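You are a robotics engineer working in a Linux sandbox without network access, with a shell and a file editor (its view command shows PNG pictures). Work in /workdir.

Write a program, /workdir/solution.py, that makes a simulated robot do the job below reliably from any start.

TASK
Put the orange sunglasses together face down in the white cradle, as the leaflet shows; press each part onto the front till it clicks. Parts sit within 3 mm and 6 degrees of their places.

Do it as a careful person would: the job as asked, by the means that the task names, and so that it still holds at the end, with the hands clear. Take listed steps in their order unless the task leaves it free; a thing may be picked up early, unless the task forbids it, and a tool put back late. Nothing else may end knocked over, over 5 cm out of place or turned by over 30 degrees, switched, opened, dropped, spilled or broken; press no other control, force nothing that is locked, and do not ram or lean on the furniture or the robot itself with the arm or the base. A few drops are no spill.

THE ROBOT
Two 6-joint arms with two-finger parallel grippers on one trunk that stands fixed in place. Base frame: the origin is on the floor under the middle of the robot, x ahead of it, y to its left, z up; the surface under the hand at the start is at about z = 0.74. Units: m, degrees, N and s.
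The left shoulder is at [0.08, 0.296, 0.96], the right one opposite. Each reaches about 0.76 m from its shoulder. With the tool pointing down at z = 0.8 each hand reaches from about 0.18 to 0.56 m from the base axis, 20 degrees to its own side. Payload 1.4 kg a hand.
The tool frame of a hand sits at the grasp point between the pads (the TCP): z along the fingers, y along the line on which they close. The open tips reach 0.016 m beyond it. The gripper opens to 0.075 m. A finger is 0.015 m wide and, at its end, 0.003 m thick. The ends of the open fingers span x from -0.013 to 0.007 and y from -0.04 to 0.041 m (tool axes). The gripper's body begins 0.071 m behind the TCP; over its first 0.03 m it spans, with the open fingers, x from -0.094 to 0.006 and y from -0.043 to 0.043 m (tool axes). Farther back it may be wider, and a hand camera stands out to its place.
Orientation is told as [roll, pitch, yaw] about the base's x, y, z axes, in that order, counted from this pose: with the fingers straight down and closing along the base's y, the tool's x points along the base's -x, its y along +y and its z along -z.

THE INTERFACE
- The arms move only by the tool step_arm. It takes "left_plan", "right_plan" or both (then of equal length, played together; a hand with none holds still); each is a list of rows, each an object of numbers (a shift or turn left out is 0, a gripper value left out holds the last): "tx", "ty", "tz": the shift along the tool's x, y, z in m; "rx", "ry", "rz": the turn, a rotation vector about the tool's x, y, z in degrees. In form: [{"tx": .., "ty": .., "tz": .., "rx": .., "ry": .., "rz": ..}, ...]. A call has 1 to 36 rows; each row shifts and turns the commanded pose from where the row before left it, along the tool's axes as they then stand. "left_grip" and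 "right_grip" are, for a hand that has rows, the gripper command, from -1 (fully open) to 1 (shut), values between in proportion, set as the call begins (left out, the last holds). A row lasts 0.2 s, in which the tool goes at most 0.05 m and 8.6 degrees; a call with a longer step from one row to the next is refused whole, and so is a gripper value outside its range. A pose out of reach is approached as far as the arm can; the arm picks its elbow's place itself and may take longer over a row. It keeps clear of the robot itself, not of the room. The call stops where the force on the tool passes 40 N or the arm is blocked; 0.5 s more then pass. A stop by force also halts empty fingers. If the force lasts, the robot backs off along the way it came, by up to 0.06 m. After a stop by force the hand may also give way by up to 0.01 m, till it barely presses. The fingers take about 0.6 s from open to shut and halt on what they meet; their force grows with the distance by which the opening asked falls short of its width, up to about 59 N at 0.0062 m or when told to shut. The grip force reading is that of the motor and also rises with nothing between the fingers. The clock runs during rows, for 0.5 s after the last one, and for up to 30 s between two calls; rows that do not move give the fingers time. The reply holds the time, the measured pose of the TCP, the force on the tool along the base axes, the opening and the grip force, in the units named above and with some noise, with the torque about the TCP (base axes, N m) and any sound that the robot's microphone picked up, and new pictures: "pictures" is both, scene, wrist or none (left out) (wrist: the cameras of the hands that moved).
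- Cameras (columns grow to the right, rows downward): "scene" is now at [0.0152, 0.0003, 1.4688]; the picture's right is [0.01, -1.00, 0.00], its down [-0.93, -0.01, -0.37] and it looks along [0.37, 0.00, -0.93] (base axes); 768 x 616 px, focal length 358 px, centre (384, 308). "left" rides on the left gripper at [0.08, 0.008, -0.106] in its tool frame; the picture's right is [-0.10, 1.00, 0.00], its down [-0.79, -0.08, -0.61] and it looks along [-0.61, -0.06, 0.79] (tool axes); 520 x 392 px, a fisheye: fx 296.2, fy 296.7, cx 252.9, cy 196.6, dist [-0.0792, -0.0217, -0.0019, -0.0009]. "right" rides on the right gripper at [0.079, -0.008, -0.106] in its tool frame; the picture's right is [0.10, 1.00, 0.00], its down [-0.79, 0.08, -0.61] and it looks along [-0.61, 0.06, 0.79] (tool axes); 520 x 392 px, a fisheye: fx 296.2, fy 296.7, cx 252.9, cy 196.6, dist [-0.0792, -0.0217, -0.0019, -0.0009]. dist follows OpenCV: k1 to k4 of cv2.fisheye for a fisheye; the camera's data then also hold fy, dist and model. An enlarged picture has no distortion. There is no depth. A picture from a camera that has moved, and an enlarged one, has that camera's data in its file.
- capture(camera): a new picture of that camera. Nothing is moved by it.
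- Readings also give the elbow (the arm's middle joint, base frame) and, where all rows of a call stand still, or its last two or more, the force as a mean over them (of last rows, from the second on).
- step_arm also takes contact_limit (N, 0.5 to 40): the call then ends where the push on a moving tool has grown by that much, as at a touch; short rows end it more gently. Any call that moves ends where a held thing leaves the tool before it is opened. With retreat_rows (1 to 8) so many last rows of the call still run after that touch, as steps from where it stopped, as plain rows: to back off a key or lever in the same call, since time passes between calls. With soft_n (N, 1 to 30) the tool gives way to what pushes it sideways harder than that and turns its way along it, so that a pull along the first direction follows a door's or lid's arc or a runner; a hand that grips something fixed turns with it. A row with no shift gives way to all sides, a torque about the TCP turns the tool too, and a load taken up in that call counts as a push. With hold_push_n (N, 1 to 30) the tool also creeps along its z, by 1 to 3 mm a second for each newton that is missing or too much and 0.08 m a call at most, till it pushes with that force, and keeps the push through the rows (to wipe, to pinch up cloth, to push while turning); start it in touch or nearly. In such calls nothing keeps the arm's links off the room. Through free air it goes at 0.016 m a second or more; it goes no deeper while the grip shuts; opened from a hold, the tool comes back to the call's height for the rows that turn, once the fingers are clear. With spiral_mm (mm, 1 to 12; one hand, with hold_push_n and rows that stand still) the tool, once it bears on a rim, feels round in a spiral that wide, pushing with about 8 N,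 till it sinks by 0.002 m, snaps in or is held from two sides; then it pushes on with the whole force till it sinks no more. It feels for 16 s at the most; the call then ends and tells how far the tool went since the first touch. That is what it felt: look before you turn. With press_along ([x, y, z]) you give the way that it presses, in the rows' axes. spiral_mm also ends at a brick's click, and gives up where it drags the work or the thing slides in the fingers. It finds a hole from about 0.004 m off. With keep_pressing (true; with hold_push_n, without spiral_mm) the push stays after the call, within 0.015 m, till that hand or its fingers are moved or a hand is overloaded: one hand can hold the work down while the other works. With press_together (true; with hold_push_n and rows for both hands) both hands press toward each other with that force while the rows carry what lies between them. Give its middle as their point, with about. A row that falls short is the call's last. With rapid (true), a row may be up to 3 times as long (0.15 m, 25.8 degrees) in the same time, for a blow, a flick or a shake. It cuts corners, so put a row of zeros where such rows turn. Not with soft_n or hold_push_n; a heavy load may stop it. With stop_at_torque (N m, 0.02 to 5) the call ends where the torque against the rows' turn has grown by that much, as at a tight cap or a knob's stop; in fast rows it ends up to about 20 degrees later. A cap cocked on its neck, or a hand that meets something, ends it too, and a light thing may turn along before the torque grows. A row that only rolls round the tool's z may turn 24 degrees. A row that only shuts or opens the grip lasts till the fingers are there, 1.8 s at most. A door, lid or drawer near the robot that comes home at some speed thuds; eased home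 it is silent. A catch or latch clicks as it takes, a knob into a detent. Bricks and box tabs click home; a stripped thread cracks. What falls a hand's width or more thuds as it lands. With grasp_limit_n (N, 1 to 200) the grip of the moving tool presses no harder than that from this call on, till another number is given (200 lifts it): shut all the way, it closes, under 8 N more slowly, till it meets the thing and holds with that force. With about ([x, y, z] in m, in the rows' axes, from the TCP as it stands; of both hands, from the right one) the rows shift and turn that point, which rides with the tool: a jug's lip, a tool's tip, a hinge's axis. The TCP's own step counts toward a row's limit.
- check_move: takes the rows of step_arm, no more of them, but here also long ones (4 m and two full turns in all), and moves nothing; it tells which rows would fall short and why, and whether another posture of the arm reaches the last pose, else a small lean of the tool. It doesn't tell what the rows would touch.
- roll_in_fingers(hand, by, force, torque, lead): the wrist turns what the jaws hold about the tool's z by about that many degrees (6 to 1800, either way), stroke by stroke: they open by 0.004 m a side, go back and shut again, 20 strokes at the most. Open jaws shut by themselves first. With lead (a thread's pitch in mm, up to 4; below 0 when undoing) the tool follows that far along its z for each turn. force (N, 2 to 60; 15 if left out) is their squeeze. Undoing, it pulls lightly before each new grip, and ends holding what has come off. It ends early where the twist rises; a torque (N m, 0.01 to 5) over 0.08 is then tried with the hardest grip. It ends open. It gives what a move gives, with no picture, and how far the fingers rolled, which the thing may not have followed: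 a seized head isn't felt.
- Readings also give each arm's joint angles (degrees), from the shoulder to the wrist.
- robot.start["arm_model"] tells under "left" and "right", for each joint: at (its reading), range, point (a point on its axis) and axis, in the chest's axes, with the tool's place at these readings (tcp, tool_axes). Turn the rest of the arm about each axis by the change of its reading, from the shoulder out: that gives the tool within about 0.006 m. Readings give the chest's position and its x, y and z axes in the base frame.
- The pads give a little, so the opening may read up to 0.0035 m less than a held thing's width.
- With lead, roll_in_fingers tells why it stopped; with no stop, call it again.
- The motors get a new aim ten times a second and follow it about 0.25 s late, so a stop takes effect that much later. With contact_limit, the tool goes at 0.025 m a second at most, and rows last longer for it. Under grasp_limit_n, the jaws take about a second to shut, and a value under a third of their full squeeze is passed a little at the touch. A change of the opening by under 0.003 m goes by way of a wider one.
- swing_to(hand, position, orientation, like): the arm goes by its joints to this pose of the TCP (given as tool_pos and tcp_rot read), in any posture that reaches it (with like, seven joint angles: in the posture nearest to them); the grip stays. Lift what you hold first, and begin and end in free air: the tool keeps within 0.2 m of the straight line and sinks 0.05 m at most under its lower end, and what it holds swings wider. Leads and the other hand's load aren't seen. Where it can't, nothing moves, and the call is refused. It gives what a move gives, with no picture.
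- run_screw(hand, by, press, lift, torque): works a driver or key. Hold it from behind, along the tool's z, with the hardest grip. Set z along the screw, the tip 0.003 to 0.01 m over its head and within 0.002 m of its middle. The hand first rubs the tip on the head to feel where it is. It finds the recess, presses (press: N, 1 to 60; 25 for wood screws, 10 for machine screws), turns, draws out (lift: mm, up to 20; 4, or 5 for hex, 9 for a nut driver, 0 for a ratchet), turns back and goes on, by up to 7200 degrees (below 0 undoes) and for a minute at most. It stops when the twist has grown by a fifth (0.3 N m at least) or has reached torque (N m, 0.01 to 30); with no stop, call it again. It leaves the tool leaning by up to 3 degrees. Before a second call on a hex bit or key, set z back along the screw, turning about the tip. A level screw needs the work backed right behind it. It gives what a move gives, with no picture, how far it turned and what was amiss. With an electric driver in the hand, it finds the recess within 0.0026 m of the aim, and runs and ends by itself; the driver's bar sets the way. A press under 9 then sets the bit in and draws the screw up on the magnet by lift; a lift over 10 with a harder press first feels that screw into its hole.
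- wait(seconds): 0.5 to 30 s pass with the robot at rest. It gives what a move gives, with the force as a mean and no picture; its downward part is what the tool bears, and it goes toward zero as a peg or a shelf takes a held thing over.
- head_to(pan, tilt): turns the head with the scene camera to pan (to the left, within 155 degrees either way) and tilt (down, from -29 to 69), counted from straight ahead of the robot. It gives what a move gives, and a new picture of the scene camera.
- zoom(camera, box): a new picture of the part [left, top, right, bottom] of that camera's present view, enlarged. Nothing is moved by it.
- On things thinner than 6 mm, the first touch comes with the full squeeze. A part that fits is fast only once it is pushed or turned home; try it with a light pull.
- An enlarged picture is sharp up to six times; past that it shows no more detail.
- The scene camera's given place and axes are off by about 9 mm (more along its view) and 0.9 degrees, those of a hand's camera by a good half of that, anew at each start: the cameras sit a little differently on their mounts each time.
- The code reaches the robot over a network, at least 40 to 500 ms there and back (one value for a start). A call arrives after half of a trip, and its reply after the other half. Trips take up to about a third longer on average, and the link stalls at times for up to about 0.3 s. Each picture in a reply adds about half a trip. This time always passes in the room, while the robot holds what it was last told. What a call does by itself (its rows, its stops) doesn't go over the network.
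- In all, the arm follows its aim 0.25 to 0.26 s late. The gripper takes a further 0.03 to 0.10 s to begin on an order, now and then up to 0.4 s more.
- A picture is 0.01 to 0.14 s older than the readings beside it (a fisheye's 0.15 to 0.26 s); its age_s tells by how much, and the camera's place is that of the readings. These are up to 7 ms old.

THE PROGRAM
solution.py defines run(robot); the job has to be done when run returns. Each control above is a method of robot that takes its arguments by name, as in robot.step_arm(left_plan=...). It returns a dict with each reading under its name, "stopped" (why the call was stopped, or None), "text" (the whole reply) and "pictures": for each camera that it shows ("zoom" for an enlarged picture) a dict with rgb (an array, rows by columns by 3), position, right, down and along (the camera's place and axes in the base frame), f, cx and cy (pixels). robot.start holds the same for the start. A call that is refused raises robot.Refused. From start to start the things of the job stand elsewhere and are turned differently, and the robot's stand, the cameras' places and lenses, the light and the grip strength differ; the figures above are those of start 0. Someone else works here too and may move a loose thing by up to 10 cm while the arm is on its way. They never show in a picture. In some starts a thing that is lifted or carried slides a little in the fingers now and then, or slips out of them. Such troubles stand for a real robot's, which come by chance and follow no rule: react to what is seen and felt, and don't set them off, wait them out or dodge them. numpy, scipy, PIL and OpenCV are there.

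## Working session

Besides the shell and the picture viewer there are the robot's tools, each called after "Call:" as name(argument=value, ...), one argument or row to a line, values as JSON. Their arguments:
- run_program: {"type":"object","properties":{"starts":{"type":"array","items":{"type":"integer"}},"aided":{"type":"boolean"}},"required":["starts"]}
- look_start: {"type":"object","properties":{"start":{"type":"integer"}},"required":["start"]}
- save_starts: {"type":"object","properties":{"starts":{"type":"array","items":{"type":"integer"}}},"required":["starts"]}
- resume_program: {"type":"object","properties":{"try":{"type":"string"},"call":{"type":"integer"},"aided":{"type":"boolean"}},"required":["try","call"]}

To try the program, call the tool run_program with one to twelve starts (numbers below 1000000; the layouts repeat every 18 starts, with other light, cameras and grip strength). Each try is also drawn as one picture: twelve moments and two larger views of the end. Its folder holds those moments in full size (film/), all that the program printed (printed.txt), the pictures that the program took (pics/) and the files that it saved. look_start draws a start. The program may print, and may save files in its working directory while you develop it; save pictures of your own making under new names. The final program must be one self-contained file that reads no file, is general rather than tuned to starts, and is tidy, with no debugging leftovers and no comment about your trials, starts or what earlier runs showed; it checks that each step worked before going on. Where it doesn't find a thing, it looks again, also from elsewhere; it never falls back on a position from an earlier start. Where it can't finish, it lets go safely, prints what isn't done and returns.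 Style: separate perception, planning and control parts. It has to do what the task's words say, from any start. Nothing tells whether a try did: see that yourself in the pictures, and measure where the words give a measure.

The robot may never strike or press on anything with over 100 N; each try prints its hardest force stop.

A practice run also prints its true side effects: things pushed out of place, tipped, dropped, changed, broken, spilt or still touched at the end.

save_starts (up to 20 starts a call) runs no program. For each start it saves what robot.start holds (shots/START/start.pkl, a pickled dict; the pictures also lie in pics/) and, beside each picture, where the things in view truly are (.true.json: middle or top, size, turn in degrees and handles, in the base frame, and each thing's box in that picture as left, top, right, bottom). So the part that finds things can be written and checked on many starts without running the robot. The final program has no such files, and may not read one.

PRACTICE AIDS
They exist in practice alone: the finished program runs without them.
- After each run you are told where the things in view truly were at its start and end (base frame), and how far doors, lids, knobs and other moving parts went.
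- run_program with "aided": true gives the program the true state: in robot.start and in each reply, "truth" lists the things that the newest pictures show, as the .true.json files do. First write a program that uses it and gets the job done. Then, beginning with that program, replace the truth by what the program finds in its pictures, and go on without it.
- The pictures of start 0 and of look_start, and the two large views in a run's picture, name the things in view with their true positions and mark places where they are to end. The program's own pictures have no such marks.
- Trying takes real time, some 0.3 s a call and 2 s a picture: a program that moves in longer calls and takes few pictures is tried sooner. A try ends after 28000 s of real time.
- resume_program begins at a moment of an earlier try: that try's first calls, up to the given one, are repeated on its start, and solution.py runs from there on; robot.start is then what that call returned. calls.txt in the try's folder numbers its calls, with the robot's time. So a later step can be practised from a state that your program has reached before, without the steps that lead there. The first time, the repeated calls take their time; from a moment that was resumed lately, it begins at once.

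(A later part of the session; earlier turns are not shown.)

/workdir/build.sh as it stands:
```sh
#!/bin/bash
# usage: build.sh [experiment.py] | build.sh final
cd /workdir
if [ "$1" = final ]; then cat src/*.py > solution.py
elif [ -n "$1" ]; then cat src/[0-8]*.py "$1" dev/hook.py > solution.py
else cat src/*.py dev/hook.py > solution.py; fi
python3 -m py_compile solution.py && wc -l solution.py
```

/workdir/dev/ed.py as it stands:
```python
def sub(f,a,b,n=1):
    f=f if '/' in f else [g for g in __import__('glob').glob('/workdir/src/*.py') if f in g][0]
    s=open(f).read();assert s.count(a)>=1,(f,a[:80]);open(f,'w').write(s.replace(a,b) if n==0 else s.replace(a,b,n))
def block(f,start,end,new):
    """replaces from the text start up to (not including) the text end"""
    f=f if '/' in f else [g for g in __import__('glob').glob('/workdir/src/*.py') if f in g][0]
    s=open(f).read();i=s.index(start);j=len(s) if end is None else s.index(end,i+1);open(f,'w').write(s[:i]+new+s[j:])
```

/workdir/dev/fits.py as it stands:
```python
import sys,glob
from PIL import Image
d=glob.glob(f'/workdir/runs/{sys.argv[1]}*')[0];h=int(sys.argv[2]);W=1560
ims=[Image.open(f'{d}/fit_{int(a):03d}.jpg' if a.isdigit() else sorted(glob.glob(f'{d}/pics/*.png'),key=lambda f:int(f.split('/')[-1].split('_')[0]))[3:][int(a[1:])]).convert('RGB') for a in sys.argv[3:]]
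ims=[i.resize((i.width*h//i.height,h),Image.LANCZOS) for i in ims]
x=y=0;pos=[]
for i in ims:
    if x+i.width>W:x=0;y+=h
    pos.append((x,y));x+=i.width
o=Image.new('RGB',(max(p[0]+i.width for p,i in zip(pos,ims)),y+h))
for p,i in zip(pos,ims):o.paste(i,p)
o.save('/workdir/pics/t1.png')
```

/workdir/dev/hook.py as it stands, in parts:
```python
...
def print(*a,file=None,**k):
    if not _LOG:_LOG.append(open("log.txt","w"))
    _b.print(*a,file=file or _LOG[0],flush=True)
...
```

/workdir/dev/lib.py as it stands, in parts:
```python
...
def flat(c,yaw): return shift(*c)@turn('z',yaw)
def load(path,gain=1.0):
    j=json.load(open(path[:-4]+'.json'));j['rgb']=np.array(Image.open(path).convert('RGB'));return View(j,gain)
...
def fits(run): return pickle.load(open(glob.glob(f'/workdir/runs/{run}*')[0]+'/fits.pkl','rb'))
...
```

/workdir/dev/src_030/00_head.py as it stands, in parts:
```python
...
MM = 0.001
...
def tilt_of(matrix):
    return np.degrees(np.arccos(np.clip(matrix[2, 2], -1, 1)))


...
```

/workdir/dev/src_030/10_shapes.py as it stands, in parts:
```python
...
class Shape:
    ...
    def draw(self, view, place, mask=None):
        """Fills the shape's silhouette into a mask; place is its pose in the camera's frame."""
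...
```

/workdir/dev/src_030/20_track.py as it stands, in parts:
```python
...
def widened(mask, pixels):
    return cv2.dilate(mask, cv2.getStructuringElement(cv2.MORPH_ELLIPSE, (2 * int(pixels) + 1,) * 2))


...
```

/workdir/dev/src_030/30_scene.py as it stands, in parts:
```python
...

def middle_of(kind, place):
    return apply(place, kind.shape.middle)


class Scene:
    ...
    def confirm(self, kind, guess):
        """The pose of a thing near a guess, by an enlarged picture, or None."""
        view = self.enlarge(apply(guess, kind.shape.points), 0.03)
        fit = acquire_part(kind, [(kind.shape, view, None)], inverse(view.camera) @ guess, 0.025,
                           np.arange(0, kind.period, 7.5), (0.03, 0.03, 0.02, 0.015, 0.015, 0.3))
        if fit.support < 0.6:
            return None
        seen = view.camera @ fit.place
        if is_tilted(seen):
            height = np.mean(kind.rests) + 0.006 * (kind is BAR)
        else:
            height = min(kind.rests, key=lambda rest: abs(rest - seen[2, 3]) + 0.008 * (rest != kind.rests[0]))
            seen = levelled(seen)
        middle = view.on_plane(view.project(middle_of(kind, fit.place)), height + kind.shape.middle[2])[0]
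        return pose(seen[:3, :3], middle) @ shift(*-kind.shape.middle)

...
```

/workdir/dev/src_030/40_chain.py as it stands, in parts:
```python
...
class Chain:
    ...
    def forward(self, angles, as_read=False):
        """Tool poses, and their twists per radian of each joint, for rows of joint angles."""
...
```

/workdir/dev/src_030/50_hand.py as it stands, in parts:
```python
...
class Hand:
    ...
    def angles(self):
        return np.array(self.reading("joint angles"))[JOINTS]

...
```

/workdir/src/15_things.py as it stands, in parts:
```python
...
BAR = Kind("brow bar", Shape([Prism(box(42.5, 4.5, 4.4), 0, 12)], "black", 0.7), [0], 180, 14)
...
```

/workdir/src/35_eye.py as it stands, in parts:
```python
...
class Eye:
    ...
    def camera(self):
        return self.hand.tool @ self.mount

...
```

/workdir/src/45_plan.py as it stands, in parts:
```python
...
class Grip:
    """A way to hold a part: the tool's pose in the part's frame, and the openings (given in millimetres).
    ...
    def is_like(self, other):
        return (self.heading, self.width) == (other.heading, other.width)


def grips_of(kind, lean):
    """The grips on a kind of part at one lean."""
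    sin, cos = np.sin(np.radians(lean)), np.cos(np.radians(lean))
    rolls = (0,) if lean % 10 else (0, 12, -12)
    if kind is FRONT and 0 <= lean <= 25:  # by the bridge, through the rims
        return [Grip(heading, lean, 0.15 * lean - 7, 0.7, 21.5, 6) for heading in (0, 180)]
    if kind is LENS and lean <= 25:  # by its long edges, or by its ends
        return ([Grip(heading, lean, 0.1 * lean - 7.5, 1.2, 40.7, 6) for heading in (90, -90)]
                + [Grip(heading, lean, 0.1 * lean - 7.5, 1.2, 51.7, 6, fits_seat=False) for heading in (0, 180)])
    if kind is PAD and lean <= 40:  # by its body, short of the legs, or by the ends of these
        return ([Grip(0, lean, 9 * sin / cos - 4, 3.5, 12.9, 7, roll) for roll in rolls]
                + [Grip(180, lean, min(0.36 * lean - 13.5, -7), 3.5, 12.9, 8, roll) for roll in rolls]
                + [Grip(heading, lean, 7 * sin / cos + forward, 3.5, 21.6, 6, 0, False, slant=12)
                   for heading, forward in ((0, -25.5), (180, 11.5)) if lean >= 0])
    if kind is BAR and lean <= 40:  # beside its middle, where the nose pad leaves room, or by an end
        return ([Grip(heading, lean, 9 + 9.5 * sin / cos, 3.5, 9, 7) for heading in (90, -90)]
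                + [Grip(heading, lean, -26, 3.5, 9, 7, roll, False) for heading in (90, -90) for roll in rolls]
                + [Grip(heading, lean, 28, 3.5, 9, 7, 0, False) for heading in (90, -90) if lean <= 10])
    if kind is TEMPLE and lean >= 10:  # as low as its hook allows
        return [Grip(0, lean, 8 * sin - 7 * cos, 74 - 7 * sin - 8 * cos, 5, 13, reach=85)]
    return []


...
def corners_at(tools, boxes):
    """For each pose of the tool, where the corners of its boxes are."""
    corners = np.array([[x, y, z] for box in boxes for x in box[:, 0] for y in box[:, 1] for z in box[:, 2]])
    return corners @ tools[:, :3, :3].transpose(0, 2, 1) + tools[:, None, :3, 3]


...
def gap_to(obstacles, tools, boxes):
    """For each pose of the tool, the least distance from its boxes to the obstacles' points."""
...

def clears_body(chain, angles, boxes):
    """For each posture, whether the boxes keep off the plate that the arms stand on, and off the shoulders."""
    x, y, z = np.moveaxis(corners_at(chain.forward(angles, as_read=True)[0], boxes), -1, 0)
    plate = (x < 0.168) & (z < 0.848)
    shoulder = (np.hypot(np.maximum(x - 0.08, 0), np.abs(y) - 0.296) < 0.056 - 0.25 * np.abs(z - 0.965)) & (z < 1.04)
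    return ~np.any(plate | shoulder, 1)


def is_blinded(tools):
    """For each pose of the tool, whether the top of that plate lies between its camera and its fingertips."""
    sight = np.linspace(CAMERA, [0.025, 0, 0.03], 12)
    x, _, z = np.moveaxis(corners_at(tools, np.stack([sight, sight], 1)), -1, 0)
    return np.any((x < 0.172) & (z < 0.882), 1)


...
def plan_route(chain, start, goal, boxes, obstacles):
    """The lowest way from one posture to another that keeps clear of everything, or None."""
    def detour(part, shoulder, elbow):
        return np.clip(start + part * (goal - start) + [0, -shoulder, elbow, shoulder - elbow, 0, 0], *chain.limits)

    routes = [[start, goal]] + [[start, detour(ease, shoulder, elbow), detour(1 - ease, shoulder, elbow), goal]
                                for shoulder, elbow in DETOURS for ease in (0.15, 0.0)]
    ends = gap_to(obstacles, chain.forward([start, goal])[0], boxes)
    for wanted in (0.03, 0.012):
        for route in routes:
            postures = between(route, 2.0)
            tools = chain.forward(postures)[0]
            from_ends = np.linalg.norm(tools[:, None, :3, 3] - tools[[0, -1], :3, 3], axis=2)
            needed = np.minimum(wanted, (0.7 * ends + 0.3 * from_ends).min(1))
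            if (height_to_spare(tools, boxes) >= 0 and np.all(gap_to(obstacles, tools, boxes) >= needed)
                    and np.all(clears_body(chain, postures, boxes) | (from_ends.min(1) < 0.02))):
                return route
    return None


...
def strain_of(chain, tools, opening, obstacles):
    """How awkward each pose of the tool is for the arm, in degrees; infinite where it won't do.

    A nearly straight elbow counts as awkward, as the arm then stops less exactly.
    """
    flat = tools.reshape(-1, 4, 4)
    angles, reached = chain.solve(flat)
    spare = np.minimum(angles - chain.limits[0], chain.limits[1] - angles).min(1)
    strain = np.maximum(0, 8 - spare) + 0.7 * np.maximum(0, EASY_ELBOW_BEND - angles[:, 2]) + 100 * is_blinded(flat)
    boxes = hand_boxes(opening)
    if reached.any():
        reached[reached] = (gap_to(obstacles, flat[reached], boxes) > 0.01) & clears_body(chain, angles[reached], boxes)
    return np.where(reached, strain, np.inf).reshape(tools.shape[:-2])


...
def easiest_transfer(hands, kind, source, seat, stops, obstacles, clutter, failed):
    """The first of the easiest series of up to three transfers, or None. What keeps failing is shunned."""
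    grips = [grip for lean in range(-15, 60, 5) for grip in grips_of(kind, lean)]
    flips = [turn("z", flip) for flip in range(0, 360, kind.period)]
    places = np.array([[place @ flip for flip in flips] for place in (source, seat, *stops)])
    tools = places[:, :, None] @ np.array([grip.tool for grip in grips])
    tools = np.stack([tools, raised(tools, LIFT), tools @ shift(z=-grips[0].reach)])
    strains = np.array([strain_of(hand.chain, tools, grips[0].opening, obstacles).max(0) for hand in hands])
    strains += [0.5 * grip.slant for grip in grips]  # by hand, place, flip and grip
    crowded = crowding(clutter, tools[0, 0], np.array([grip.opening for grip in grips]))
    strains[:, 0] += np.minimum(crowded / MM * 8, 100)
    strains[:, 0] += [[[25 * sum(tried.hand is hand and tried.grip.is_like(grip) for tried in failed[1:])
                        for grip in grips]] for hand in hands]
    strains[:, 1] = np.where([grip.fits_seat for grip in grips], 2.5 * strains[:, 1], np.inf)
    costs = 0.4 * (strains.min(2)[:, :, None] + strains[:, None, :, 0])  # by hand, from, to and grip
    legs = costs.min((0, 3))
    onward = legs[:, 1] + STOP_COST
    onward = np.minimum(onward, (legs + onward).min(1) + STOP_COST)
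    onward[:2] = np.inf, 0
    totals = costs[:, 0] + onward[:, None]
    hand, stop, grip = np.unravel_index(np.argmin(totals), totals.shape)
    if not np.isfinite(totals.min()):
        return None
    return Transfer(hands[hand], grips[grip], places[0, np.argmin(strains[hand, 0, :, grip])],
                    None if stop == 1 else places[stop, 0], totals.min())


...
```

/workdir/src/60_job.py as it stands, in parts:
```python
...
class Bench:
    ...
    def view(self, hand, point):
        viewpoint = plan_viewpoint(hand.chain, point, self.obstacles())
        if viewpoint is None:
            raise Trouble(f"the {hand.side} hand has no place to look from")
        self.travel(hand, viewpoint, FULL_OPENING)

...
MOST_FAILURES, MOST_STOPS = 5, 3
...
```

```bash
cd /workdir; sed -n 281,560p src/60_job.py
```

```text
    def give_up(self):
        """Puts back what is still held and loose, or else draws the open fingers out of the way."""
        hand = self.hand
        hand.play([STILL] * 2)
        if hand.load and self.clicked():
            hand.release()
        elif hand.load:
            angles, place = self.taken_from
            hand.glide(raised(hand.tool, LIFT))
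            self.set_down(hand.chain.correction(angles) @ place)
        else:
            hand.open_to(max(hand.opening, self.grip.opening))
            hand.glide(hand.tool @ shift(z=-self.grip.reach))

    # ---- putting it in

    def see_front(self, span=0.012):
        front = self.hand.eye.locate_work(self.work, span)
        if front is None:
            raise Unseen("the cradle is not to be seen")
        self.seat = front @ self.step.seat

    def look(self, offset=np.eye(4)):
        """Sees the seat anew; gives the pose of the load relative to a place that is offset from it."""
        self.see_front()
        lies = inverse(self.seat @ offset) @ self.hand.tool @ self.hand.load.place
        note('look', tw(lies), *self.hand.eye.swells, tw(self.work.play)[[0, 1, 5]], self.hand.reading('ft_force')[2], 'TOUCH' * int(self.hand.lag > 0))
        return lies

    def miss(self, lies):
        """How far sideways the ends of the load are from where they should be."""
        ends = np.outer(SIDES, [0.7 * self.kind.shape.points[:, 0].max(), 0, 0])
        return np.linalg.norm((apply(lies, ends) - ends)[:, :2], axis=1).max()

    def hover(self, offset, gap, tolerance, rehearsed):
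        """Brings the load to hang a gap over the rim, moved by an offset from its seat; gives its height."""
        hand, step = self.hand, self.step
        height = step.depth + gap if rehearsed else max(step.hover, step.depth + gap)
        aim = self.seat @ offset @ inverse(hand.load.place)
        for looks in range(8):
            hand.swoop(raised(aim, height), RUN_UP_TOP - height)
            lies = self.look(offset)
            miss, low = self.miss(lies), height < step.depth + gap + 0.0015
            if self.clicked() or low and miss < tolerance * (1 + looks / 5) and abs(lies[2, 3] - height) < gap:
                break
            goal = raised(self.seat @ offset @ inverse(hand.load.place), height)
            aim = raised(hand.aim_for(goal, 1.0 if miss > 0.0012 else 0.65), -height)
            if miss < 0.002:
                height = step.depth + gap
        return lies[2, 3]

    def gauge(self):
        """Stands the load on something firm beside its seat.

        A picture tells badly how far away a small thing is, which would put it off sideways as much as in
        height. Standing, its height is known, so its pose can be set right along the camera's ray.
        """
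        hand, step = self.hand, self.step
        facing = turn("z", self.grip.heading)
        beside = facing @ step.beside @ inverse(facing)
        height = self.hover(beside, 0.0045, step.leeway, False)
        if not hand.land(height - hand.lag - step.depth):
            raise Trouble(f"the {self.kind.name} touches nothing")
        if self.kind is TEMPLE:
            self.follow_load()
        self.set_standing(self.look(beside))
        if self.kind is TEMPLE:
            hand.glide(raised(hand.tool, LIFT))
            self.follow_load()

    def set_standing(self, lies):
        """Corrects the load's pose, which was seen to lie so while it stood at the height of the rim."""
        load = self.hand.load
        load.raise_foot(np.clip(self.step.depth - lies[2, 3], -0.015, 0.015), self.hand.eye.mount)
        load.gauged = True
        note('gauged', round((self.step.depth - lies[2, 3]) * 1e3, 1))

    def clicked(self):
        return self.hand.robot.clicks > self.clicks_before

    def insert(self):
        """Lowers the load into its seat and lets go."""
        hand, step = self.hand, self.step
        self.bench.travel(hand, raised(self.seat @ inverse(hand.load.place), LIFT))
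        lead, span = shift(y=LEADS.get(self.kind, 0.0)), 0.012
        for tries, nudge in enumerate(NUDGES):
            self.follow_load()
            if self.kind in (FRONT, LENS) and (self.grip.tool @ hand.load.place)[2, 3] > DEEPEST_GRIP:
                raise Trouble(f"the fingertips stand out under the {self.kind.name}")
            try:
                if span:
                    self.see_front(span)
                if step.beside is not None and (not hand.load.gauged or tries == len(NUDGES) // 2):
                    self.gauge()
                height = self.hover(lead @ shift(*np.array(nudge) * MM), MOUTH, 0.0005, hand.load.gauged or tries > 0)
                entered, span = self.clicked() or self.lower(height), None
            except Unseen:
                note('note', 'unseen')
                entered, span = self.clicked(), 0.03
            if entered:
                return hand.release()
            hand.glide(raised(hand.tool, LIFT + (self.seat - hand.tool @ hand.load.place)[2, 3] + step.depth))
        raise Trouble(f"the {self.kind.name} doesn't go in")

    def lower(self, height):
        """Takes the load down from a height, and presses it if it is a temple; tells whether it may be let go."""
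        hand, depth = self.hand, self.step.depth
        hand.descend(max(0.001, height - hand.lag - depth + min(depth + 0.001, FIRST_DEPTH)))
        note('down', round(hand.lag * 1e3, 1), hand.reading('ft_force'), 'clicks', int(self.clicked()), 'elbow', hand.angles[2])
        if self.kind is LENS or self.clicked():
            return True
        lies = self.look()
        height = apply(lies, self.kind.shape.points * [1, 1, 0])[:, 2].max()
        if self.kind is FRONT:  # fingertips that reach the floor may hold it up, over its place
            floored = hand.tip_height < self.seat[2, 3] + 0.0008 and self.miss(lies) < 0.0008
            return floored or height < 0.65 * depth
        if height > max(0.65 * depth, depth - 0.0025):
            if hand.lag > TOUCH_LAG and lies[2, 3] > depth + 0.0003:
                self.set_standing(lies)
            return False
        if self.kind is TEMPLE:
            hand.load.gauged = False
            return hand.press(PRESS_FORCE, height + 0.003)
        return True

    def press_home(self, step):
        """Presses on the middle of a fitted part with the shut fingertips, which can't lever it off again."""
        hand = self.hand
        hand.open_to(0.0)
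        with suppress(Unseen):
            self.see_front()
        top = step.kind.shape.points[:, 2].max() / MM + 0.6
        touch = self.seat @ inverse(self.step.seat) @ step.seat @ Grip(self.grip.heading, self.grip.lean, -5, top).tool
        clicks = hand.robot.clicks
        hand.settle(raised(touch, 0.009))
        hand.descend(hand.tool[2, 3] - touch[2, 3] + 0.002)
        note('finger', round(hand.lag * 1e3, 1), hand.reading('ft_force'), hand.robot.clicks - clicks)
        if hand.robot.clicks == clicks:
            hand.press(PRESS_FORCE, step.depth + 0.004)
        hand.glide(raised(hand.tool, LIFT))

    def press_temple(self):
        self.source = self.seat
        self.grasp()
        self.hand.press(PRESS_FORCE, TANG * MM)
        self.hand.release()

    def sits_home(self):
        """Whether the part is seen to lie in its seat."""
        hand = self.hand
        hand.open_to(max(self.grip.opening, 0.04))
        self.see_front()
        seen = hand.eye.locate(self.kind, self.seat, self.work.cradle, 0.004)
        apart = np.inf if seen is None else hand.eye.apart(self.kind, *(inverse(hand.tool) @ [self.seat, seen]))
        note('home', round(apart * 1e3, 1))
        return apart < max(0.001, 0.3 * self.step.depth)

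    def secure(self):
        """Presses the part till it clicks, and then the others again if one of them has popped out.

        What clicks between two calls is not heard: a part that lies in its seat and takes the full pressure is in.
        """
        robot = self.hand.robot
        for _ in range(2):
            if not self.clicked():
                self.press_temple() if self.kind is TEMPLE else self.press_home(self.step)
        with suppress(Trouble): self.sits_home()  # DEV
        if not self.clicked():
            if not self.sits_home():
                raise Trouble(f"the {self.step.name} didn't click")
            robot.clicks += 1
        fitted = [self.step] + self.work.done[:0:-1]
        for step in fitted * (self.kind is not TEMPLE):
            if robot.fastened < len(fitted):
                self.press_home(step)

    def check_front(self, strict):
        """Makes sure that the front lies within the walls of the cradle."""
        self.bench.view_work(self.hand)
        fits = self.hand.eye.inspect_front(self.work)
        if fits is None:
            raise Trouble("the cradle is not to be seen")
        flat, leaning = fits
        note('front', round(flat.support, 2), tw(flat.place), round(leaning.support, 2), tw(leaning.place))
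        off, lean = np.abs(flat.place[:2, 3]).max(), tilt_of(leaning.place)
        if off > (0.0014 if strict else 0.0025) or lean > (3.5 if strict else 5) or flat.support < (0.72 if strict else 0.5):
            raise Trouble("the front lies on the cradle's wall")
        self.work.play = levelled(flat.place)


# ======================================================================================
# Control: the job
# ======================================================================================

MOST_FAILURES, MOST_STOPS = 5, 3


class Job:
    """Takes the leaflet's steps one by one, checking each."""

    def __init__(self, robot):
        self.robot = Link(robot)
        self.bench = Bench(self.robot)

    def plan(self, step, source, failed, may_stop):
        bench, kind = self.bench, step.kind
        spots = bench.scene.free_spots(0.03 + np.abs(kind.shape.points[:, :2]).max()) if may_stop else []
        transfer = plan_transfer(bench.hands, kind, source, bench.work.place_of(step), spots,
                                 bench.obstacles(source), bench.clutter(kind, source), failed)
        if transfer is None:
            raise Trouble(f"the {kind.name} is out of reach")
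        note('==', step.name, transfer.hand.side, 'lean', transfer.grip.lean, 'heading', transfer.grip.heading, 'cost', round(transfer.cost), transfer.stop is not None and pw(transfer.stop))
        return transfer

    def carry_out(self, step):
        failures, stops, failed, source = 0, 0, [], None
        fastened = self.robot.fastened
        while self.robot.fastened <= fastened:
            handling = None
            try:
                if source is None:
                    source = self.bench.find_loose(step.kind, failures)
                transfer = self.plan(step, source, failed, stops < MOST_STOPS + failures)
                handling = Handling(self.bench, step, transfer)
                handling.pick()
                if transfer.stop is not None:
                    handling.set_down(transfer.stop)
                    source, stops, failed = transfer.stop, stops + 1, []
                    continue
                handling.insert()
                if step.kind is FRONT:
                    return handling.check_front(strict=failures < 2)
                return handling.secure()
            except Trouble as trouble:
                note('TROUBLE', trouble)
                source, failures = None, failures + 1
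                if handling:
                    failed.append(handling)
                    with suppress(Trouble):
                        handling.give_up()
                if failures == MOST_FAILURES and self.robot.fastened <= fastened:
                    raise

    def do(self):
        bench, undone = self.bench, list(STEPS)
        try:
            bench.survey()
            for step in STEPS:
                self.carry_out(step)
                bench.work.done.append(undone.pop(0))
                if step.kind is BAR:
                    with suppress(Trouble):
                        bench.recentre(bench.busy)
            bench.recentre(bench.busy)
            if self.robot.fastened < len(STEPS) - 1:
                print("A part popped out and was not heard to click in again.")
        except Trouble as trouble:
            print(f"Stopped, as {trouble}. Not fitted: {', '.join(step.name for step in undone) or 'nothing'}.")
        with suppress(Trouble):
            bench.park()


def run(robot):
    Job(robot).do()
```

```bash
cd /workdir; cp -r src dev/src_035; cat > /tmp/e6.py <<'EOF'
exec(open('/workdir/dev/ed.py').read())
block('45_plan','def clears_body(','def is_blinded(','''def gap_to_body(chain, angles, boxes):
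    """For each posture, how far the boxes keep off the plate that the arms stand on, and off the shoulders."""
    x, y, z = np.moveaxis(corners_at(chain.forward(angles, as_read=True)[0], boxes), -1, 0)
    plate = np.maximum(x - 0.168, z - 0.848)
    shoulder = np.hypot(np.maximum(x - 0.08, 0), np.abs(y) - 0.296) - 0.056 + 0.25 * np.abs(z - 0.965)
    return np.minimum(plate, np.maximum(shoulder, z - 1.04)).min(1)


''')
sub('45_plan','np.all(clears_body(chain, postures, boxes) | (from_ends.min(1) < 0.02))','np.all((gap_to_body(chain, postures, boxes) > 0) | (from_ends.min(1) < 0.02))')
sub('45_plan','''        reached[reached] = (gap_to(obstacles, flat[reached], boxes) > 0.01) & clears_body(chain, angles[reached], boxes)
''','''        body = gap_to_body(chain, angles[reached], boxes)
        strain[reached] += 8 * np.maximum(0, 15 - body / MM)
        reached[reached] = (gap_to(obstacles, flat[reached], boxes) > 0.01) & (body > 0)
''')
sub('45_plan','''    strains[:, 0] += [[[25 * sum(tried.hand is hand and tried.grip.is_like(grip) for tried in failed[1:])
                        for grip in grips]] for hand in hands]
''','''    failed = [tried for tried in failed if np.linalg.norm((tried.source - source)[:3, 3]) < 0.015]
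    strains[:, 0] += [[[60 * sum(tried.hand is hand and tried.grip.is_like(grip) for tried in failed)
                        for grip in grips]] for hand in hands]
''')
sub('45_plan','What keeps failing is shunned.','What has failed there is shunned.')
sub('60_job','MOST_FAILURES, MOST_STOPS = 5, 3','MOST_FAILURES, MOST_STOPS = 8, 3')
sub('60_job','apart < max(0.001, 0.3 * self.step.depth)','apart < 0.001 + 0.3 * self.step.depth')
sub('45_plan','Grip(0, lean, 9 * sin / cos - 4, 3.5, 12.9','Grip(0, lean, 9 * sin / cos - 4, 4.3, 12.9')
sub('45_plan','Grip(180, lean, min(0.36 * lean - 13.5, -7), 3.5, 12.9','Grip(180, lean, min(0.36 * lean - 13.5, -7), 4.3, 12.9')
EOF
cat dev/ed.py; python3 /tmp/e6.py; ./build.sh; cat dev/plans.py; python3 dev/brief.py 035 | sed -n 1,200p | cut -c1-260 | grep -A14 start60
```

```text
def sub(f,a,b,n=1):
    f=f if '/' in f else [g for g in __import__('glob').glob('/workdir/src/*.py') if f in g][0]
    s=open(f).read();assert s.count(a)>=1,(f,a[:80]);open(f,'w').write(s.replace(a,b) if n==0 else s.replace(a,b,n))
def block(f,start,end,new):
    """replaces from the text start up to (not including) the text end"""
    f=f if '/' in f else [g for g in __import__('glob').glob('/workdir/src/*.py') if f in g][0]
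    s=open(f).read();i=s.index(start);j=len(s) if end is None else s.index(end,i+1);open(f,'w').write(s[:i]+new+s[j:])
2169 solution.py
exec(open('/workdir/dev/lib.py').read())
import time
C=pickle.load(open('/workdir/dev/cradles.pkl','rb'))
class H:
    def __init__(s,st,side): s.side=side;s.chain=Chain(st,side)
N={'frame front':FRONT,'sun lens':LENS,'nose pad':PAD,'brow bar':BAR,'temple arm':TEMPLE}
for s in map(int,sys.argv[1:]) if sys.argv[1:] else range(18):
    st=start(s);T=truth(s);hands=[H(st,'left'),H(st,'right')];cr=raised(levelled(C[s]),0.762)
    lf=[t for t in T if t['name']=='leaflet']
    ob=leaflet_points(flat([*lf[0]['centre'][:2],.74],lf[0]['yaw'])) if lf else np.zeros((0,3))
    busy=np.array([t['centre'][:2] for t in T]+[cr[:2,3]])
    g=np.array([[x,y,.74] for x in np.arange(.2,.6,.02) for y in np.arange(-.4,.4,.02)])
    g=g[np.linalg.norm(g[:,None,:2]-busy,axis=2).min(1)>.12];spots=[]
    for p in sorted(g,key=lambda p:np.hypot(p[0]-.36,.5*p[1])):
        if len(spots)<10 and all(np.linalg.norm(p-q)>.06 for q in spots):spots.append(p)
    out=[f'{s} cr{cr[:2,3].round(2)}']
    for t in T:
        k=N.get(t['name'])
        if k is None: continue
        src=flat([*t['centre'][:2],k.rests[0]],t['yaw'])@shift(*-k.shape.middle[:2])
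        step=[x for x in STEPS if x.kind is k][0]
        tr=plan_transfer(hands,k,src,cr@step.seat,spots,ob,np.zeros((0,3)),[])
        out.append(f"{k.name[:3]}:"+('NONE' if tr is None else f"{tr.hand.side[0]}{tr.grip.lean}/{tr.grip.heading}={tr.cost:.0f}{'*'*(tr.stop is not None)}"))
    ob2=np.vstack([ob]+[apply(cr@x.seat,TEMPLE.shape.points[::20]) for x in STEPS if x.kind is TEMPLE])
    for h in hands:
        v=plan_viewpoint(h.chain,cr[:3,3],ob2);out.append('V-' if v is None else f"V{np.linalg.norm(v[:3,3]-cr[:3,3])*1e3:.0f}/{180-tilt_of(v):.0f}")
    p=plan_touch(hands,cr,.036,ob2)
    if p:
        v=plan_viewpoint(p[0].chain,cr[:3,3],ob2)
        r=v is not None and plan_route(p[0].chain,p[0].chain.solve(v)[0][0],p[0].chain.solve(raised(p[1],LIFT))[0][0],hand_boxes(.075),ob2)
        out.append(f"T{p[0].side[0]}{180-tilt_of(p[1]):.0f} {bool(r)}")
    else: out.append('T-')
    print(*out,flush=True)
##### 035_start60
 [35 f25] front left 10 0 10 : sssL(-0.,1.4,3.1)  1x(-0.8,0.6,6.5) 1x(-0.3,0.6,2.3) G-0.3 4x(0.1,0.3,4.3) D2.5 1x(-0.2,0.2,1.9) front ['-0.1', '-0.3'] 
 [71 f52] right lens left 0 -90 0 : sssL(-0.2,-0.1,0.9)  3x(0.6,-0.1,4.8) D2.0 F4 P10! H0.7 
 [106 f83] left lens left 0 90 0 : sssL(-0.7,0.,1.)  2x(-0.4,0.4,3.5) D1.8 F5 P12! H0.4 
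 [141 f110] nose pad right 5 0 25 (363.2,-5.6,740.0 yaw -150.0: ssS-3.1 ssL(-0.6,1.5,0.5) 
 [164 f115] nose pad left 0 0 0 : ssS1.9 ssL(0.2,2.4,-3.3)  2x(0.4,-0.3,10.) 1x(0.3,-0.7,1.5) G4.3 6x(0.7,0.5,7.7) D1.7 1x(0.5,0.2,1.2) F4! H0.1 
 [220 f186] brow bar right -5 -90 22 (340.0,-20.0,740.0 yaw 60.0: ** [224 f196] the brow bar is not where it was 
 [231 f201] brow bar left 0 90 0 : ** [235 f211] the brow bar is not where it was 
 [242 f212] brow bar left 0 -90 21 (332.0,-20.0,740.0 yaw 60.0: sssL(1.3,-0.3,1.) 
 [259 f216] brow bar left 0 90 0 : sssL(-0.5,-0.,1.4)  3x(0.,0.3,10.2) 1x(1.1,0.6,4.8) G1.0 3x(-0.3,0.4,8.6) D1.3 1x(0.7,0.1,1.1) F8! H0.4 check [ 0.9 -0.1  0.1] True 
 [309 f277] left temple left 20 0 24 : ssssL(0.2,-2.4,-0.7)  2x(-0.7,0.3,13.7)  1x(-0.7,-0.2,10.2) G-1.2  3x(-0.4,-0.4,11.2) D-0.6 1x(0.7,-0.2,2.2) P4 P14! H0.8 
 [354 f337] right temple right 35 0 24 : ssssL(-0.7,-0.7,-0.1)  1x(1.5,0.6,12.7)  1x(1.8,0.4,9.1) G-0.1  4x(0.5,0.2,11.5) D-0.7 1x(-0.5,0.4,1.9) P2! H1.6 check [1.6 0.3 0.5] True 
##### 035_start62
 [33 f15] front left 0 0 0 : sssL(-0.,0.2,0.8)  2x(1.4,0.3,7.2) 1x(1.3,0.2,2.1) G-0.1 3x(0.6,-0.3,5.1) D1.6 1x(0.,-0.5,0.8) front ['0.1', '-0.2'] 
 [67 f42] right lens left 0 -90 0 : sssL(1.,-0.1,0.4)  3x(-0.5,0.3,3.6) D2.6 F6! H0.5 
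```

```bash
cd /workdir; grep -n "brow bar\|TROUBLE\|locate\|found" runs/035_start60/log.txt | sed -n 20,60p | cut -c1-200; python3 dev/fits.py 035_start60 300 185 186 187 196 200 201 202 211 212; python3 dev/plans.py 2>&1 | cut -c1-220
```

```text
80:[169 f116 p69] locate 0.88 192 (364.2,-3.1,740.0 yaw -149.8 tilt 0.0)
82:[172 f117 p70] locate 0.82 183 (364.2,-3.8,739.9 yaw -150.2 tilt 0.2)
86:[175 f118 p71] locate 0.73 155 (363.4,-2.4,741.8 yaw -150.2 tilt 0.1)
88:[177 f119 p72] locate 0.72 158 (363.7,-3.2,741.7 yaw -150.2 tilt 0.1)
108:[216 f176 p88] locate 0.7 157 (413.5,161.0,767.7 yaw -89.5 tilt 0.2)
110:[220 f186 p91] found ['(446.7,-53.8,746.7 yaw 101.9 tilt 27.2)']
111:[220 f186 p91] == brow bar right lean -5 heading -90 cost 22 (340.0,-20.0,740.0 yaw 60.0 tilt 0.0)
112:[223 f191 p92] locate 0.48 100 (450.6,-34.7,751.1 yaw -77.5 tilt 31.1)
113:[224 f196 p93] locate 0.53 112 (454.0,-32.6,745.5 yaw -77.5 tilt 31.3)
114:[224 f196 p93] TROUBLE the brow bar is not where it was
115:[231 f201 p95] found ['(447.1,-55.4,746.8 yaw 95.8 tilt 29.3)']
116:[231 f201 p95] == brow bar left lean 0 heading 90 cost 0 False
117:[234 f206 p96] locate 0.46 96 (448.6,-44.2,747.9 yaw 95.8 tilt 31.8)
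118:[235 f211 p97] locate 0.43 78 (456.4,-74.7,745.1 yaw 96.5 tilt 30.4)
119:[235 f211 p97] TROUBLE the brow bar is not where it was
120:[242 f212 p99] found ['(481.6,71.0,740.0 yaw 53.1 tilt 0.0)']
121:[242 f212 p99] == brow bar left lean 0 heading -90 cost 21 (332.0,-20.0,740.0 yaw 60.0 tilt 0.0)
122:[244 f213 p100] locate 1.0 210 (484.7,74.5,738.7 yaw 53.4 tilt 0.0)
124:[246 f214 p101] locate 1.0 210 (484.6,74.3,738.8 yaw 53.4 tilt 0.1)
126:[248 f215 p102] locate 1.0 210 (484.8,74.6,738.5 yaw 53.4 tilt 0.0)
131:[259 f216 p103] == brow bar left lean 0 heading 90 cost 0 False
132:[262 f217 p104] locate 1.0 210 (331.0,-21.8,740.9 yaw 59.1 tilt 0.1)
134:[265 f218 p105] locate 1.0 210 (332.0,-20.7,741.1 yaw 59.3 tilt 0.1)
136:[267 f219 p106] locate 0.91 191 (331.3,-21.0,741.1 yaw 59.3 tilt 0.1)
153:[302 f266 p120] locate 0.71 149 (428.7,160.2,766.1 yaw -89.6 tilt 0.2)
156:[309 f277 p125] found ['(478.9,-72.8,760.0 yaw -78.8 tilt 0.0)', '(467.6,-13.6,760.0 yaw -81.1 tilt 0.0)']
158:[311 f283 p126] locate 0.8 236 (470.1,-11.3,761.7 yaw -80.6 tilt 0.2)
160:[315 f285 p127] locate 0.77 227 (470.0,-11.2,762.9 yaw -79.7 tilt 0.3)
162:[317 f287 p128] locate 0.85 246 (468.9,-11.1,762.4 yaw -79.3 tilt 0.2)
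164:[319 f289 p129] locate 0.91 252 (468.9,-11.3,762.1 yaw -79.2 tilt 0.1)
182:[350 f331 p143] locate 0.76 224 (416.3,227.2,776.6 yaw -89.2 tilt 0.3)
184:[354 f337 p146] found ['(478.9,-72.8,760.0 yaw -79.1 tilt 0.0)']
186:[356 f339 p147] locate 1.0 295 (479.0,-75.0,757.9 yaw -78.5 tilt 0.5)
188:[359 f341 p148] locate 0.99 293 (478.8,-74.9,757.6 yaw -78.0 tilt 0.4)
190:[361 f343 p149] locate 1.0 254 (479.7,-76.3,757.5 yaw -77.7 tilt 0.5)
192:[363 f345 p150] locate 0.96 246 (479.8,-76.2,757.3 yaw -77.5 tilt 0.4)
209:[392 f387 p164] locate 0.94 276 (414.1,93.6,777.1 yaw -89.1 tilt 0.2)
0 cr[0.46 0.05] fro:l5/0=4 len:l10/-90=7 len:l10/-90=7 nos:r0/180=25* bro:l20/-90=19 tem:r50/0=35 tem:r50/0=35 V135/10 V86/20 Tl10 False
1 cr[ 0.34 -0.04] fro:l0/0=0 len:l0/-90=19 len:r-15/0=30* nos:r0/180=18* bro:r0/90=21 tem:r10/0=7 tem:r10/0=7 V185/0 V185/0 Tr0 False
2 cr[ 0.45 -0.01] fro:l10/0=10 len:l20/-90=14 len:r15/90=13 nos:r15/0=10 bro:r20/90=16 tem:r35/0=24 tem:r35/0=24 V135/10 V135/10 Tl20 False
3 cr[0.46 0.1 ] fro:l5/0=5 len:l0/-90=1 len:l0/-90=1 nos:l10/180=26* bro:l0/90=2 tem:r55/0=49 tem:r55/0=49 V185/0 V135/20 Tl5 False
4 cr[0.4  0.11] fro:l0/0=0 len:l0/-90=0 len:l0/-90=0 nos:r30/0=21 bro:l0/-90=28* tem:l45/0=35 tem:r55/0=40 V185/0 V135/20 Tl0 False
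5 cr[0.4  0.06] fro:l0/0=0 len:l0/-90=0 len:l0/-90=0 nos:r15/0=13 bro:r25/90=18 tem:r40/0=29 tem:r40/0=29 V185/0 V135/10 Tl0 False
6 cr[0.41 0.13] fro:l10/0=9 len:l0/-90=0 len:l0/-90=0 nos:r0/0=18* bro:l0/90=0 tem:l25/0=19 tem:l35/0=31 V185/0 V135/20 Tl0 False
7 cr[0.5  0.05] fro:l20/0=17 len:l25/-90=18 len:l25/-90=18 nos:r35/0=27 bro:l30/-90=24 tem:r55/0=40 tem:r55/0=40 V135/10 V185/20 Tl20 False
8 cr[0.36 0.06] fro:l0/0=0 len:l0/-90=26 len:l0/-90=0 nos:l5/0=5 bro:r10/90=15 tem:r35/0=24 tem:r35/0=24 V185/0 V135/10 Tl0 False
9 cr[0.35 0.05] fro:l0/0=0 len:l-15/0=30* len:l-15/0=30* nos:l-15/0=30* bro:l0/-90=3 tem:r30/0=21 tem:r25/0=25 V185/0 V135/10 Tl0 False
10 cr[0.5 0. ] fro:l20/0=16 len:l25/-90=28 len:l25/-90=28 nos:r0/180=36* bro:r40/90=32 tem:r45/0=32 tem:r45/0=32 V86/20 V86/20 Tl30 False
11 cr[0.43 0.09] fro:l5/0=4 len:l0/-90=0 len:l0/-90=0 nos:l15/180=24* bro:l0/-90=0 tem:l35/0=25 tem:l40/0=30 V185/0 V86/20 Tl0 False
12 cr[0.36 0.05] fro:l0/0=0 len:l0/-90=0 len:l0/-90=0 nos:l0/0=28* bro:r10/90=7 tem:r30/0=21 tem:r30/0=21 V185/0 V135/10 Tl0 False
13 cr[0.47 0.  ] fro:l15/0=11 len:l25/-90=18 len:r10/90=9 nos:l20/0=14 bro:r40/90=29 tem:r40/0=28 tem:r40/0=28 V135/10 V135/10 Tl25 False
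14 cr[0.4  0.15] fro:l0/0=0 len:l0/-90=0 len:l0/-90=0 nos:l-10/0=26* bro:l0/-90=2 tem:l20/0=17 tem:l30/0=25 V185/0 V135/20 Tl0 False
15 cr[0.4  0.05] fro:l5/0=6 len:l0/-90=0 len:l0/-90=0 nos:r15/0=10 bro:l0/-90=0 tem:r40/0=28 tem:r40/0=28 V185/0 V135/10 Tl0 False
16 cr[0.4  0.09] fro:l0/0=0 len:l0/-90=0 len:l0/-90=0 nos:l0/180=18* bro:l0/-90=0 tem:l10/0=10 tem:r50/0=35 V185/0 V135/20 Tl0 False
17 cr[0.36 0.09] fro:l0/0=0 len:l0/-90=0 len:l0/-90=0 nos:r15/0=11 bro:r-10/90=34* tem:l30/0=22 tem:l35/0=27 V185/0 V135/10 Tl0 False
```

View /workdir/pics/t1.png

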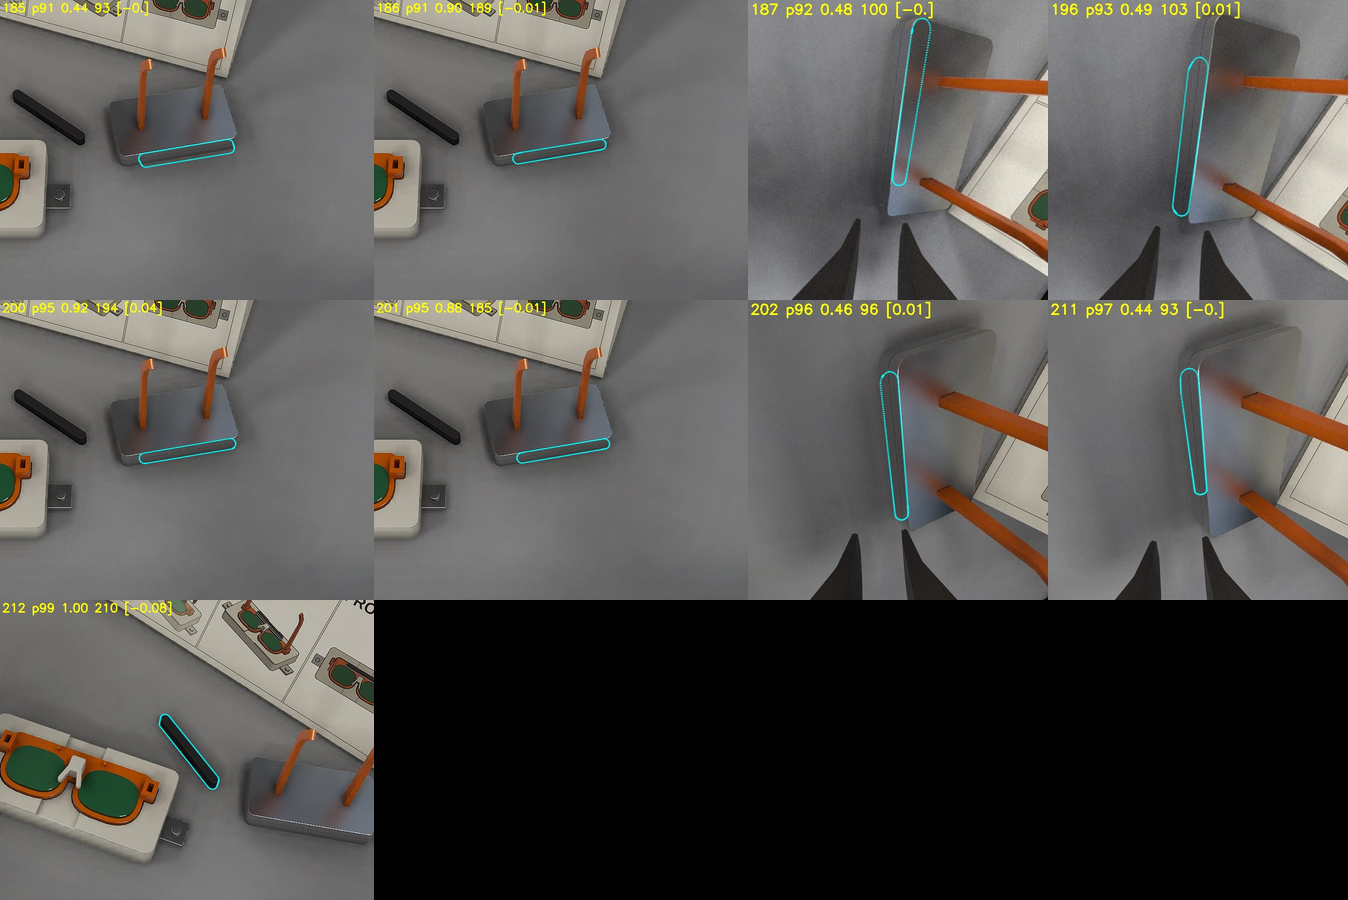

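```bash
cd /workdir; cat dev/lib.py; cat dev/fits.py; ls runs/035_start60 | head -20; ls runs/035_start60/pics | head; du -sh runs; df -h /workdir | tail -1
```

```text
import sys,pickle,json,glob,os
for f in sorted(glob.glob('/workdir/src/[0-8]*.py')): exec(compile(open(f).read(),f,'exec'))
from PIL import Image
sys.path.insert(0,'/workdir/dev');from sheet import sheet
def flat(c,yaw): return shift(*c)@turn('z',yaw)
def load(path,gain=1.0):
    j=json.load(open(path[:-4]+'.json'));j['rgb']=np.array(Image.open(path).convert('RGB'));return View(j,gain)
def overlay(view,shape,place,hidden=None,im=None,col=(0,255,255),up=1):
    if im is None: im=cv2.resize(np.clip(view.rgb,0,255).astype(np.uint8),None,fx=up,fy=up,interpolation=cv2.INTER_CUBIC)
    ch=shape.contour(view,place,hidden);px,_=view.project_edges(*shape.contour_points(place,ch))
    for u in (px+.5)*up-.5: cv2.circle(im,tuple(np.round(u*8).astype(int)),5,col,-1,cv2.LINE_AA,3)
    return im
def truth(s): return json.load(open(glob.glob(f'/workdir/shots/{s}/pics/*scene.true.json')[0]))['things']
def start(s): return pickle.load(open(f'/workdir/shots/{s}/start.pkl','rb'))
def tw(M): return np.round(to_twist(M)*[1e3,1e3,1e3,57.3,57.3,57.3],1)
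def pics(run):
    d=glob.glob(f'/workdir/runs/{run}*')[0]
    return sorted(glob.glob(f'{d}/pics/*.png'),key=lambda f:int(f.split('/')[-1].split('_')[0]))[3:]
def fits(run): return pickle.load(open(glob.glob(f'/workdir/runs/{run}*')[0]+'/fits.pkl','rb'))
def mask_of(f,i,v): return None if f['hidden'][i] is None else np.unpackbits(f['hidden'][i])[:v.size[0]*v.size[1]].reshape(v.size[::-1])
def note(*a):
    if a[0] is None: a[1].swells=a[2]
import sys,glob
from PIL import Image
d=glob.glob(f'/workdir/runs/{sys.argv[1]}*')[0];h=int(sys.argv[2]);W=1560
ims=[Image.open(f'{d}/fit_{int(a):03d}.jpg' if a.isdigit() else sorted(glob.glob(f'{d}/pics/*.png'),key=lambda f:int(f.split('/')[-1].split('_')[0]))[3:][int(a[1:])]).convert('RGB') for a in sys.argv[3:]]
ims=[i.resize((i.width*h//i.height,h),Image.LANCZOS) for i in ims]
x=y=0;pos=[]
for i in ims:
    if x+i.width>W:x=0;y+=h
    pos.append((x,y));x+=i.width
o=Image.new('RGB',(max(p[0]+i.width for p,i in zip(pos,ims)),y+h))
for p,i in zip(pos,ims):o.paste(i,p)
o.save('/workdir/pics/t1.png')
calls.txt
film
film.png
fit_000.jpg
fit_001.jpg
fit_002.jpg
fit_003.jpg
fit_004.jpg
fit_005.jpg
fit_006.jpg
fit_007.jpg
fit_008.jpg
fit_009.jpg
fit_010.jpg
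fit_011.jpg
fit_012.jpg
fit_013.jpg
fit_014.jpg
fit_015.jpg
fit_016.jpg
000_left.json
000_left.png
000_right.json
000_right.png
000_scene.json
000_scene.png
004_scene.json
004_scene.png
005_zoom.json
005_zoom.png
4.5G	runs
/dev/vda        252G  6.0G   76G   8% /
```

```bash
cd /workdir; cat > /tmp/dark.py <<'EOF'
exec(open('/workdir/dev/lib.py').read())
for d in sorted(glob.glob('runs/0[23][0-9]_start*')):
    run=d.split('/')[1]
    if int(run[:3])<24 or not os.path.exists(d+'/fits.pkl'): continue
    F=pickle.load(open(d+'/fits.pkl','rb'));P=sorted(glob.glob(f'{d}/pics/*.png'),key=lambda f:int(f.split('/')[-1].split('_')[0]))[3:]
    out=[];seen=set()
    for i,f in enumerate(F):
        if f['tones']==['black'] and f['support']>.55 and f['place'][2,3]>.4 and f['tags'][0] not in seen:
            seen.add(f['tags'][0])
            v=load(P[int(f['tags'][0][1:])],f['gain'][0])
            m=BAR.shape.draw(v,f['place']);ring=widened(m,v.focal/70)>widened(m,v.focal/300)
            l=v.rgb.mean(2)
            out.append(f"{f['support']:.2f}/{np.median(l[m>0]):.0f}/{np.median(l[ring]):.0f}/t{tilt_of(v.camera@f['place']):.0f}")
    print(run,*out)
EOF
python3 /tmp/dark.py
cat > /tmp/t.py <<'EOF'
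s=open('/workdir/dev/plans.py').read().replace("exec(open('/workdir/dev/lib.py').read())","exec(open('/workdir/dev/lib.py').read().replace('/workdir/src/','/workdir/dev/src_035/'))")
exec(s)
EOF
python3 /tmp/t.py 0 1 | cut -c1-200
```

```text
024_start20
024_start21 1.00/34/102/t0
024_start22
024_start23
025_start24 1.00/30/94/t0
025_start25 1.00/33/107/t0 1.00/32/103/t0
025_start26 1.00/24/84/t0
025_start38 1.00/34/113/t0
025_start40 1.00/27/102/t0
025_start41
026_start27 1.00/31/93/t0
026_start28 1.00/35/111/t0
026_start58
027_start45
027_start58 1.00/28/100/t0
028_start58
028_start7
029_start29 1.00/32/97/t0
029_start30 1.00/30/101/t0
029_start31 1.00/30/109/t0
029_start32
029_start33 1.00/29/91/t0
029_start34
030_start31 1.00/29/110/t0
030_start32 1.00/27/84/t0
030_start34 1.00/32/98/t0
031_start35 0.78/21/64/t0
031_start36 1.00/27/99/t0
031_start37 1.00/33/95/t0 0.93/30/89/t0 0.75/52/107/t0 0.71/53/108/t0 0.94/31/92/t0
031_start39 1.00/27/87/t0
031_start43 1.00/33/108/t0
031_start52
035_start55
035_start56 1.00/35/113/t0
035_start59 1.00/33/107/t0
035_start60 0.87/74/88/t26 0.87/73/88/t28 1.00/31/95/t0
035_start62 1.00/27/90/t0
035_start63 1.00/30/95/t0
035_start64
035_start70 1.00/34/109/t0
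0 cr[0.46 0.05] fro:l5/0=4 len:l10/-90=7 len:l10/-90=7 nos:r0/180=25* bro:l20/-90=19 tem:r50/0=35 tem:r50/0=35 V135/10 V86/20 Tl10 False
1 cr[ 0.34 -0.04] fro:l0/0=0 len:l5/-90=4 len:r0/90=0 nos:r0/180=18* bro:r0/90=0 tem:r10/0=7 tem:r10/0=7 V185/0 V185/0 Tr0 False
```

```bash
cd /workdir; cat > /tmp/e7.py <<'EOF'
exec(open('/workdir/dev/ed.py').read())
sub('30_scene','''def middle_of(kind, place):''','''def is_dark(view, shape, place):
    """Whether a shape's silhouette is far darker than what surrounds it, as a mere shadow is not."""
    inside = shape.draw(view, place)
    ring = widened(inside, view.focal / 70) > widened(inside, view.focal / 300)
    return np.median(view.rgb[inside > 0]) < 0.65 * np.median(view.rgb[ring])


def middle_of(kind, place):''')
sub('30_scene','''        if fit.support < 0.6:
            return None
        seen =''','''        if fit.support < 0.6 or kind.shape.tone == "black" and not is_dark(view, kind.shape, fit.place):
            return None
        seen =''')
EOF
python3 /tmp/e7.py; ./build.sh
```

```text
2176 solution.py
```

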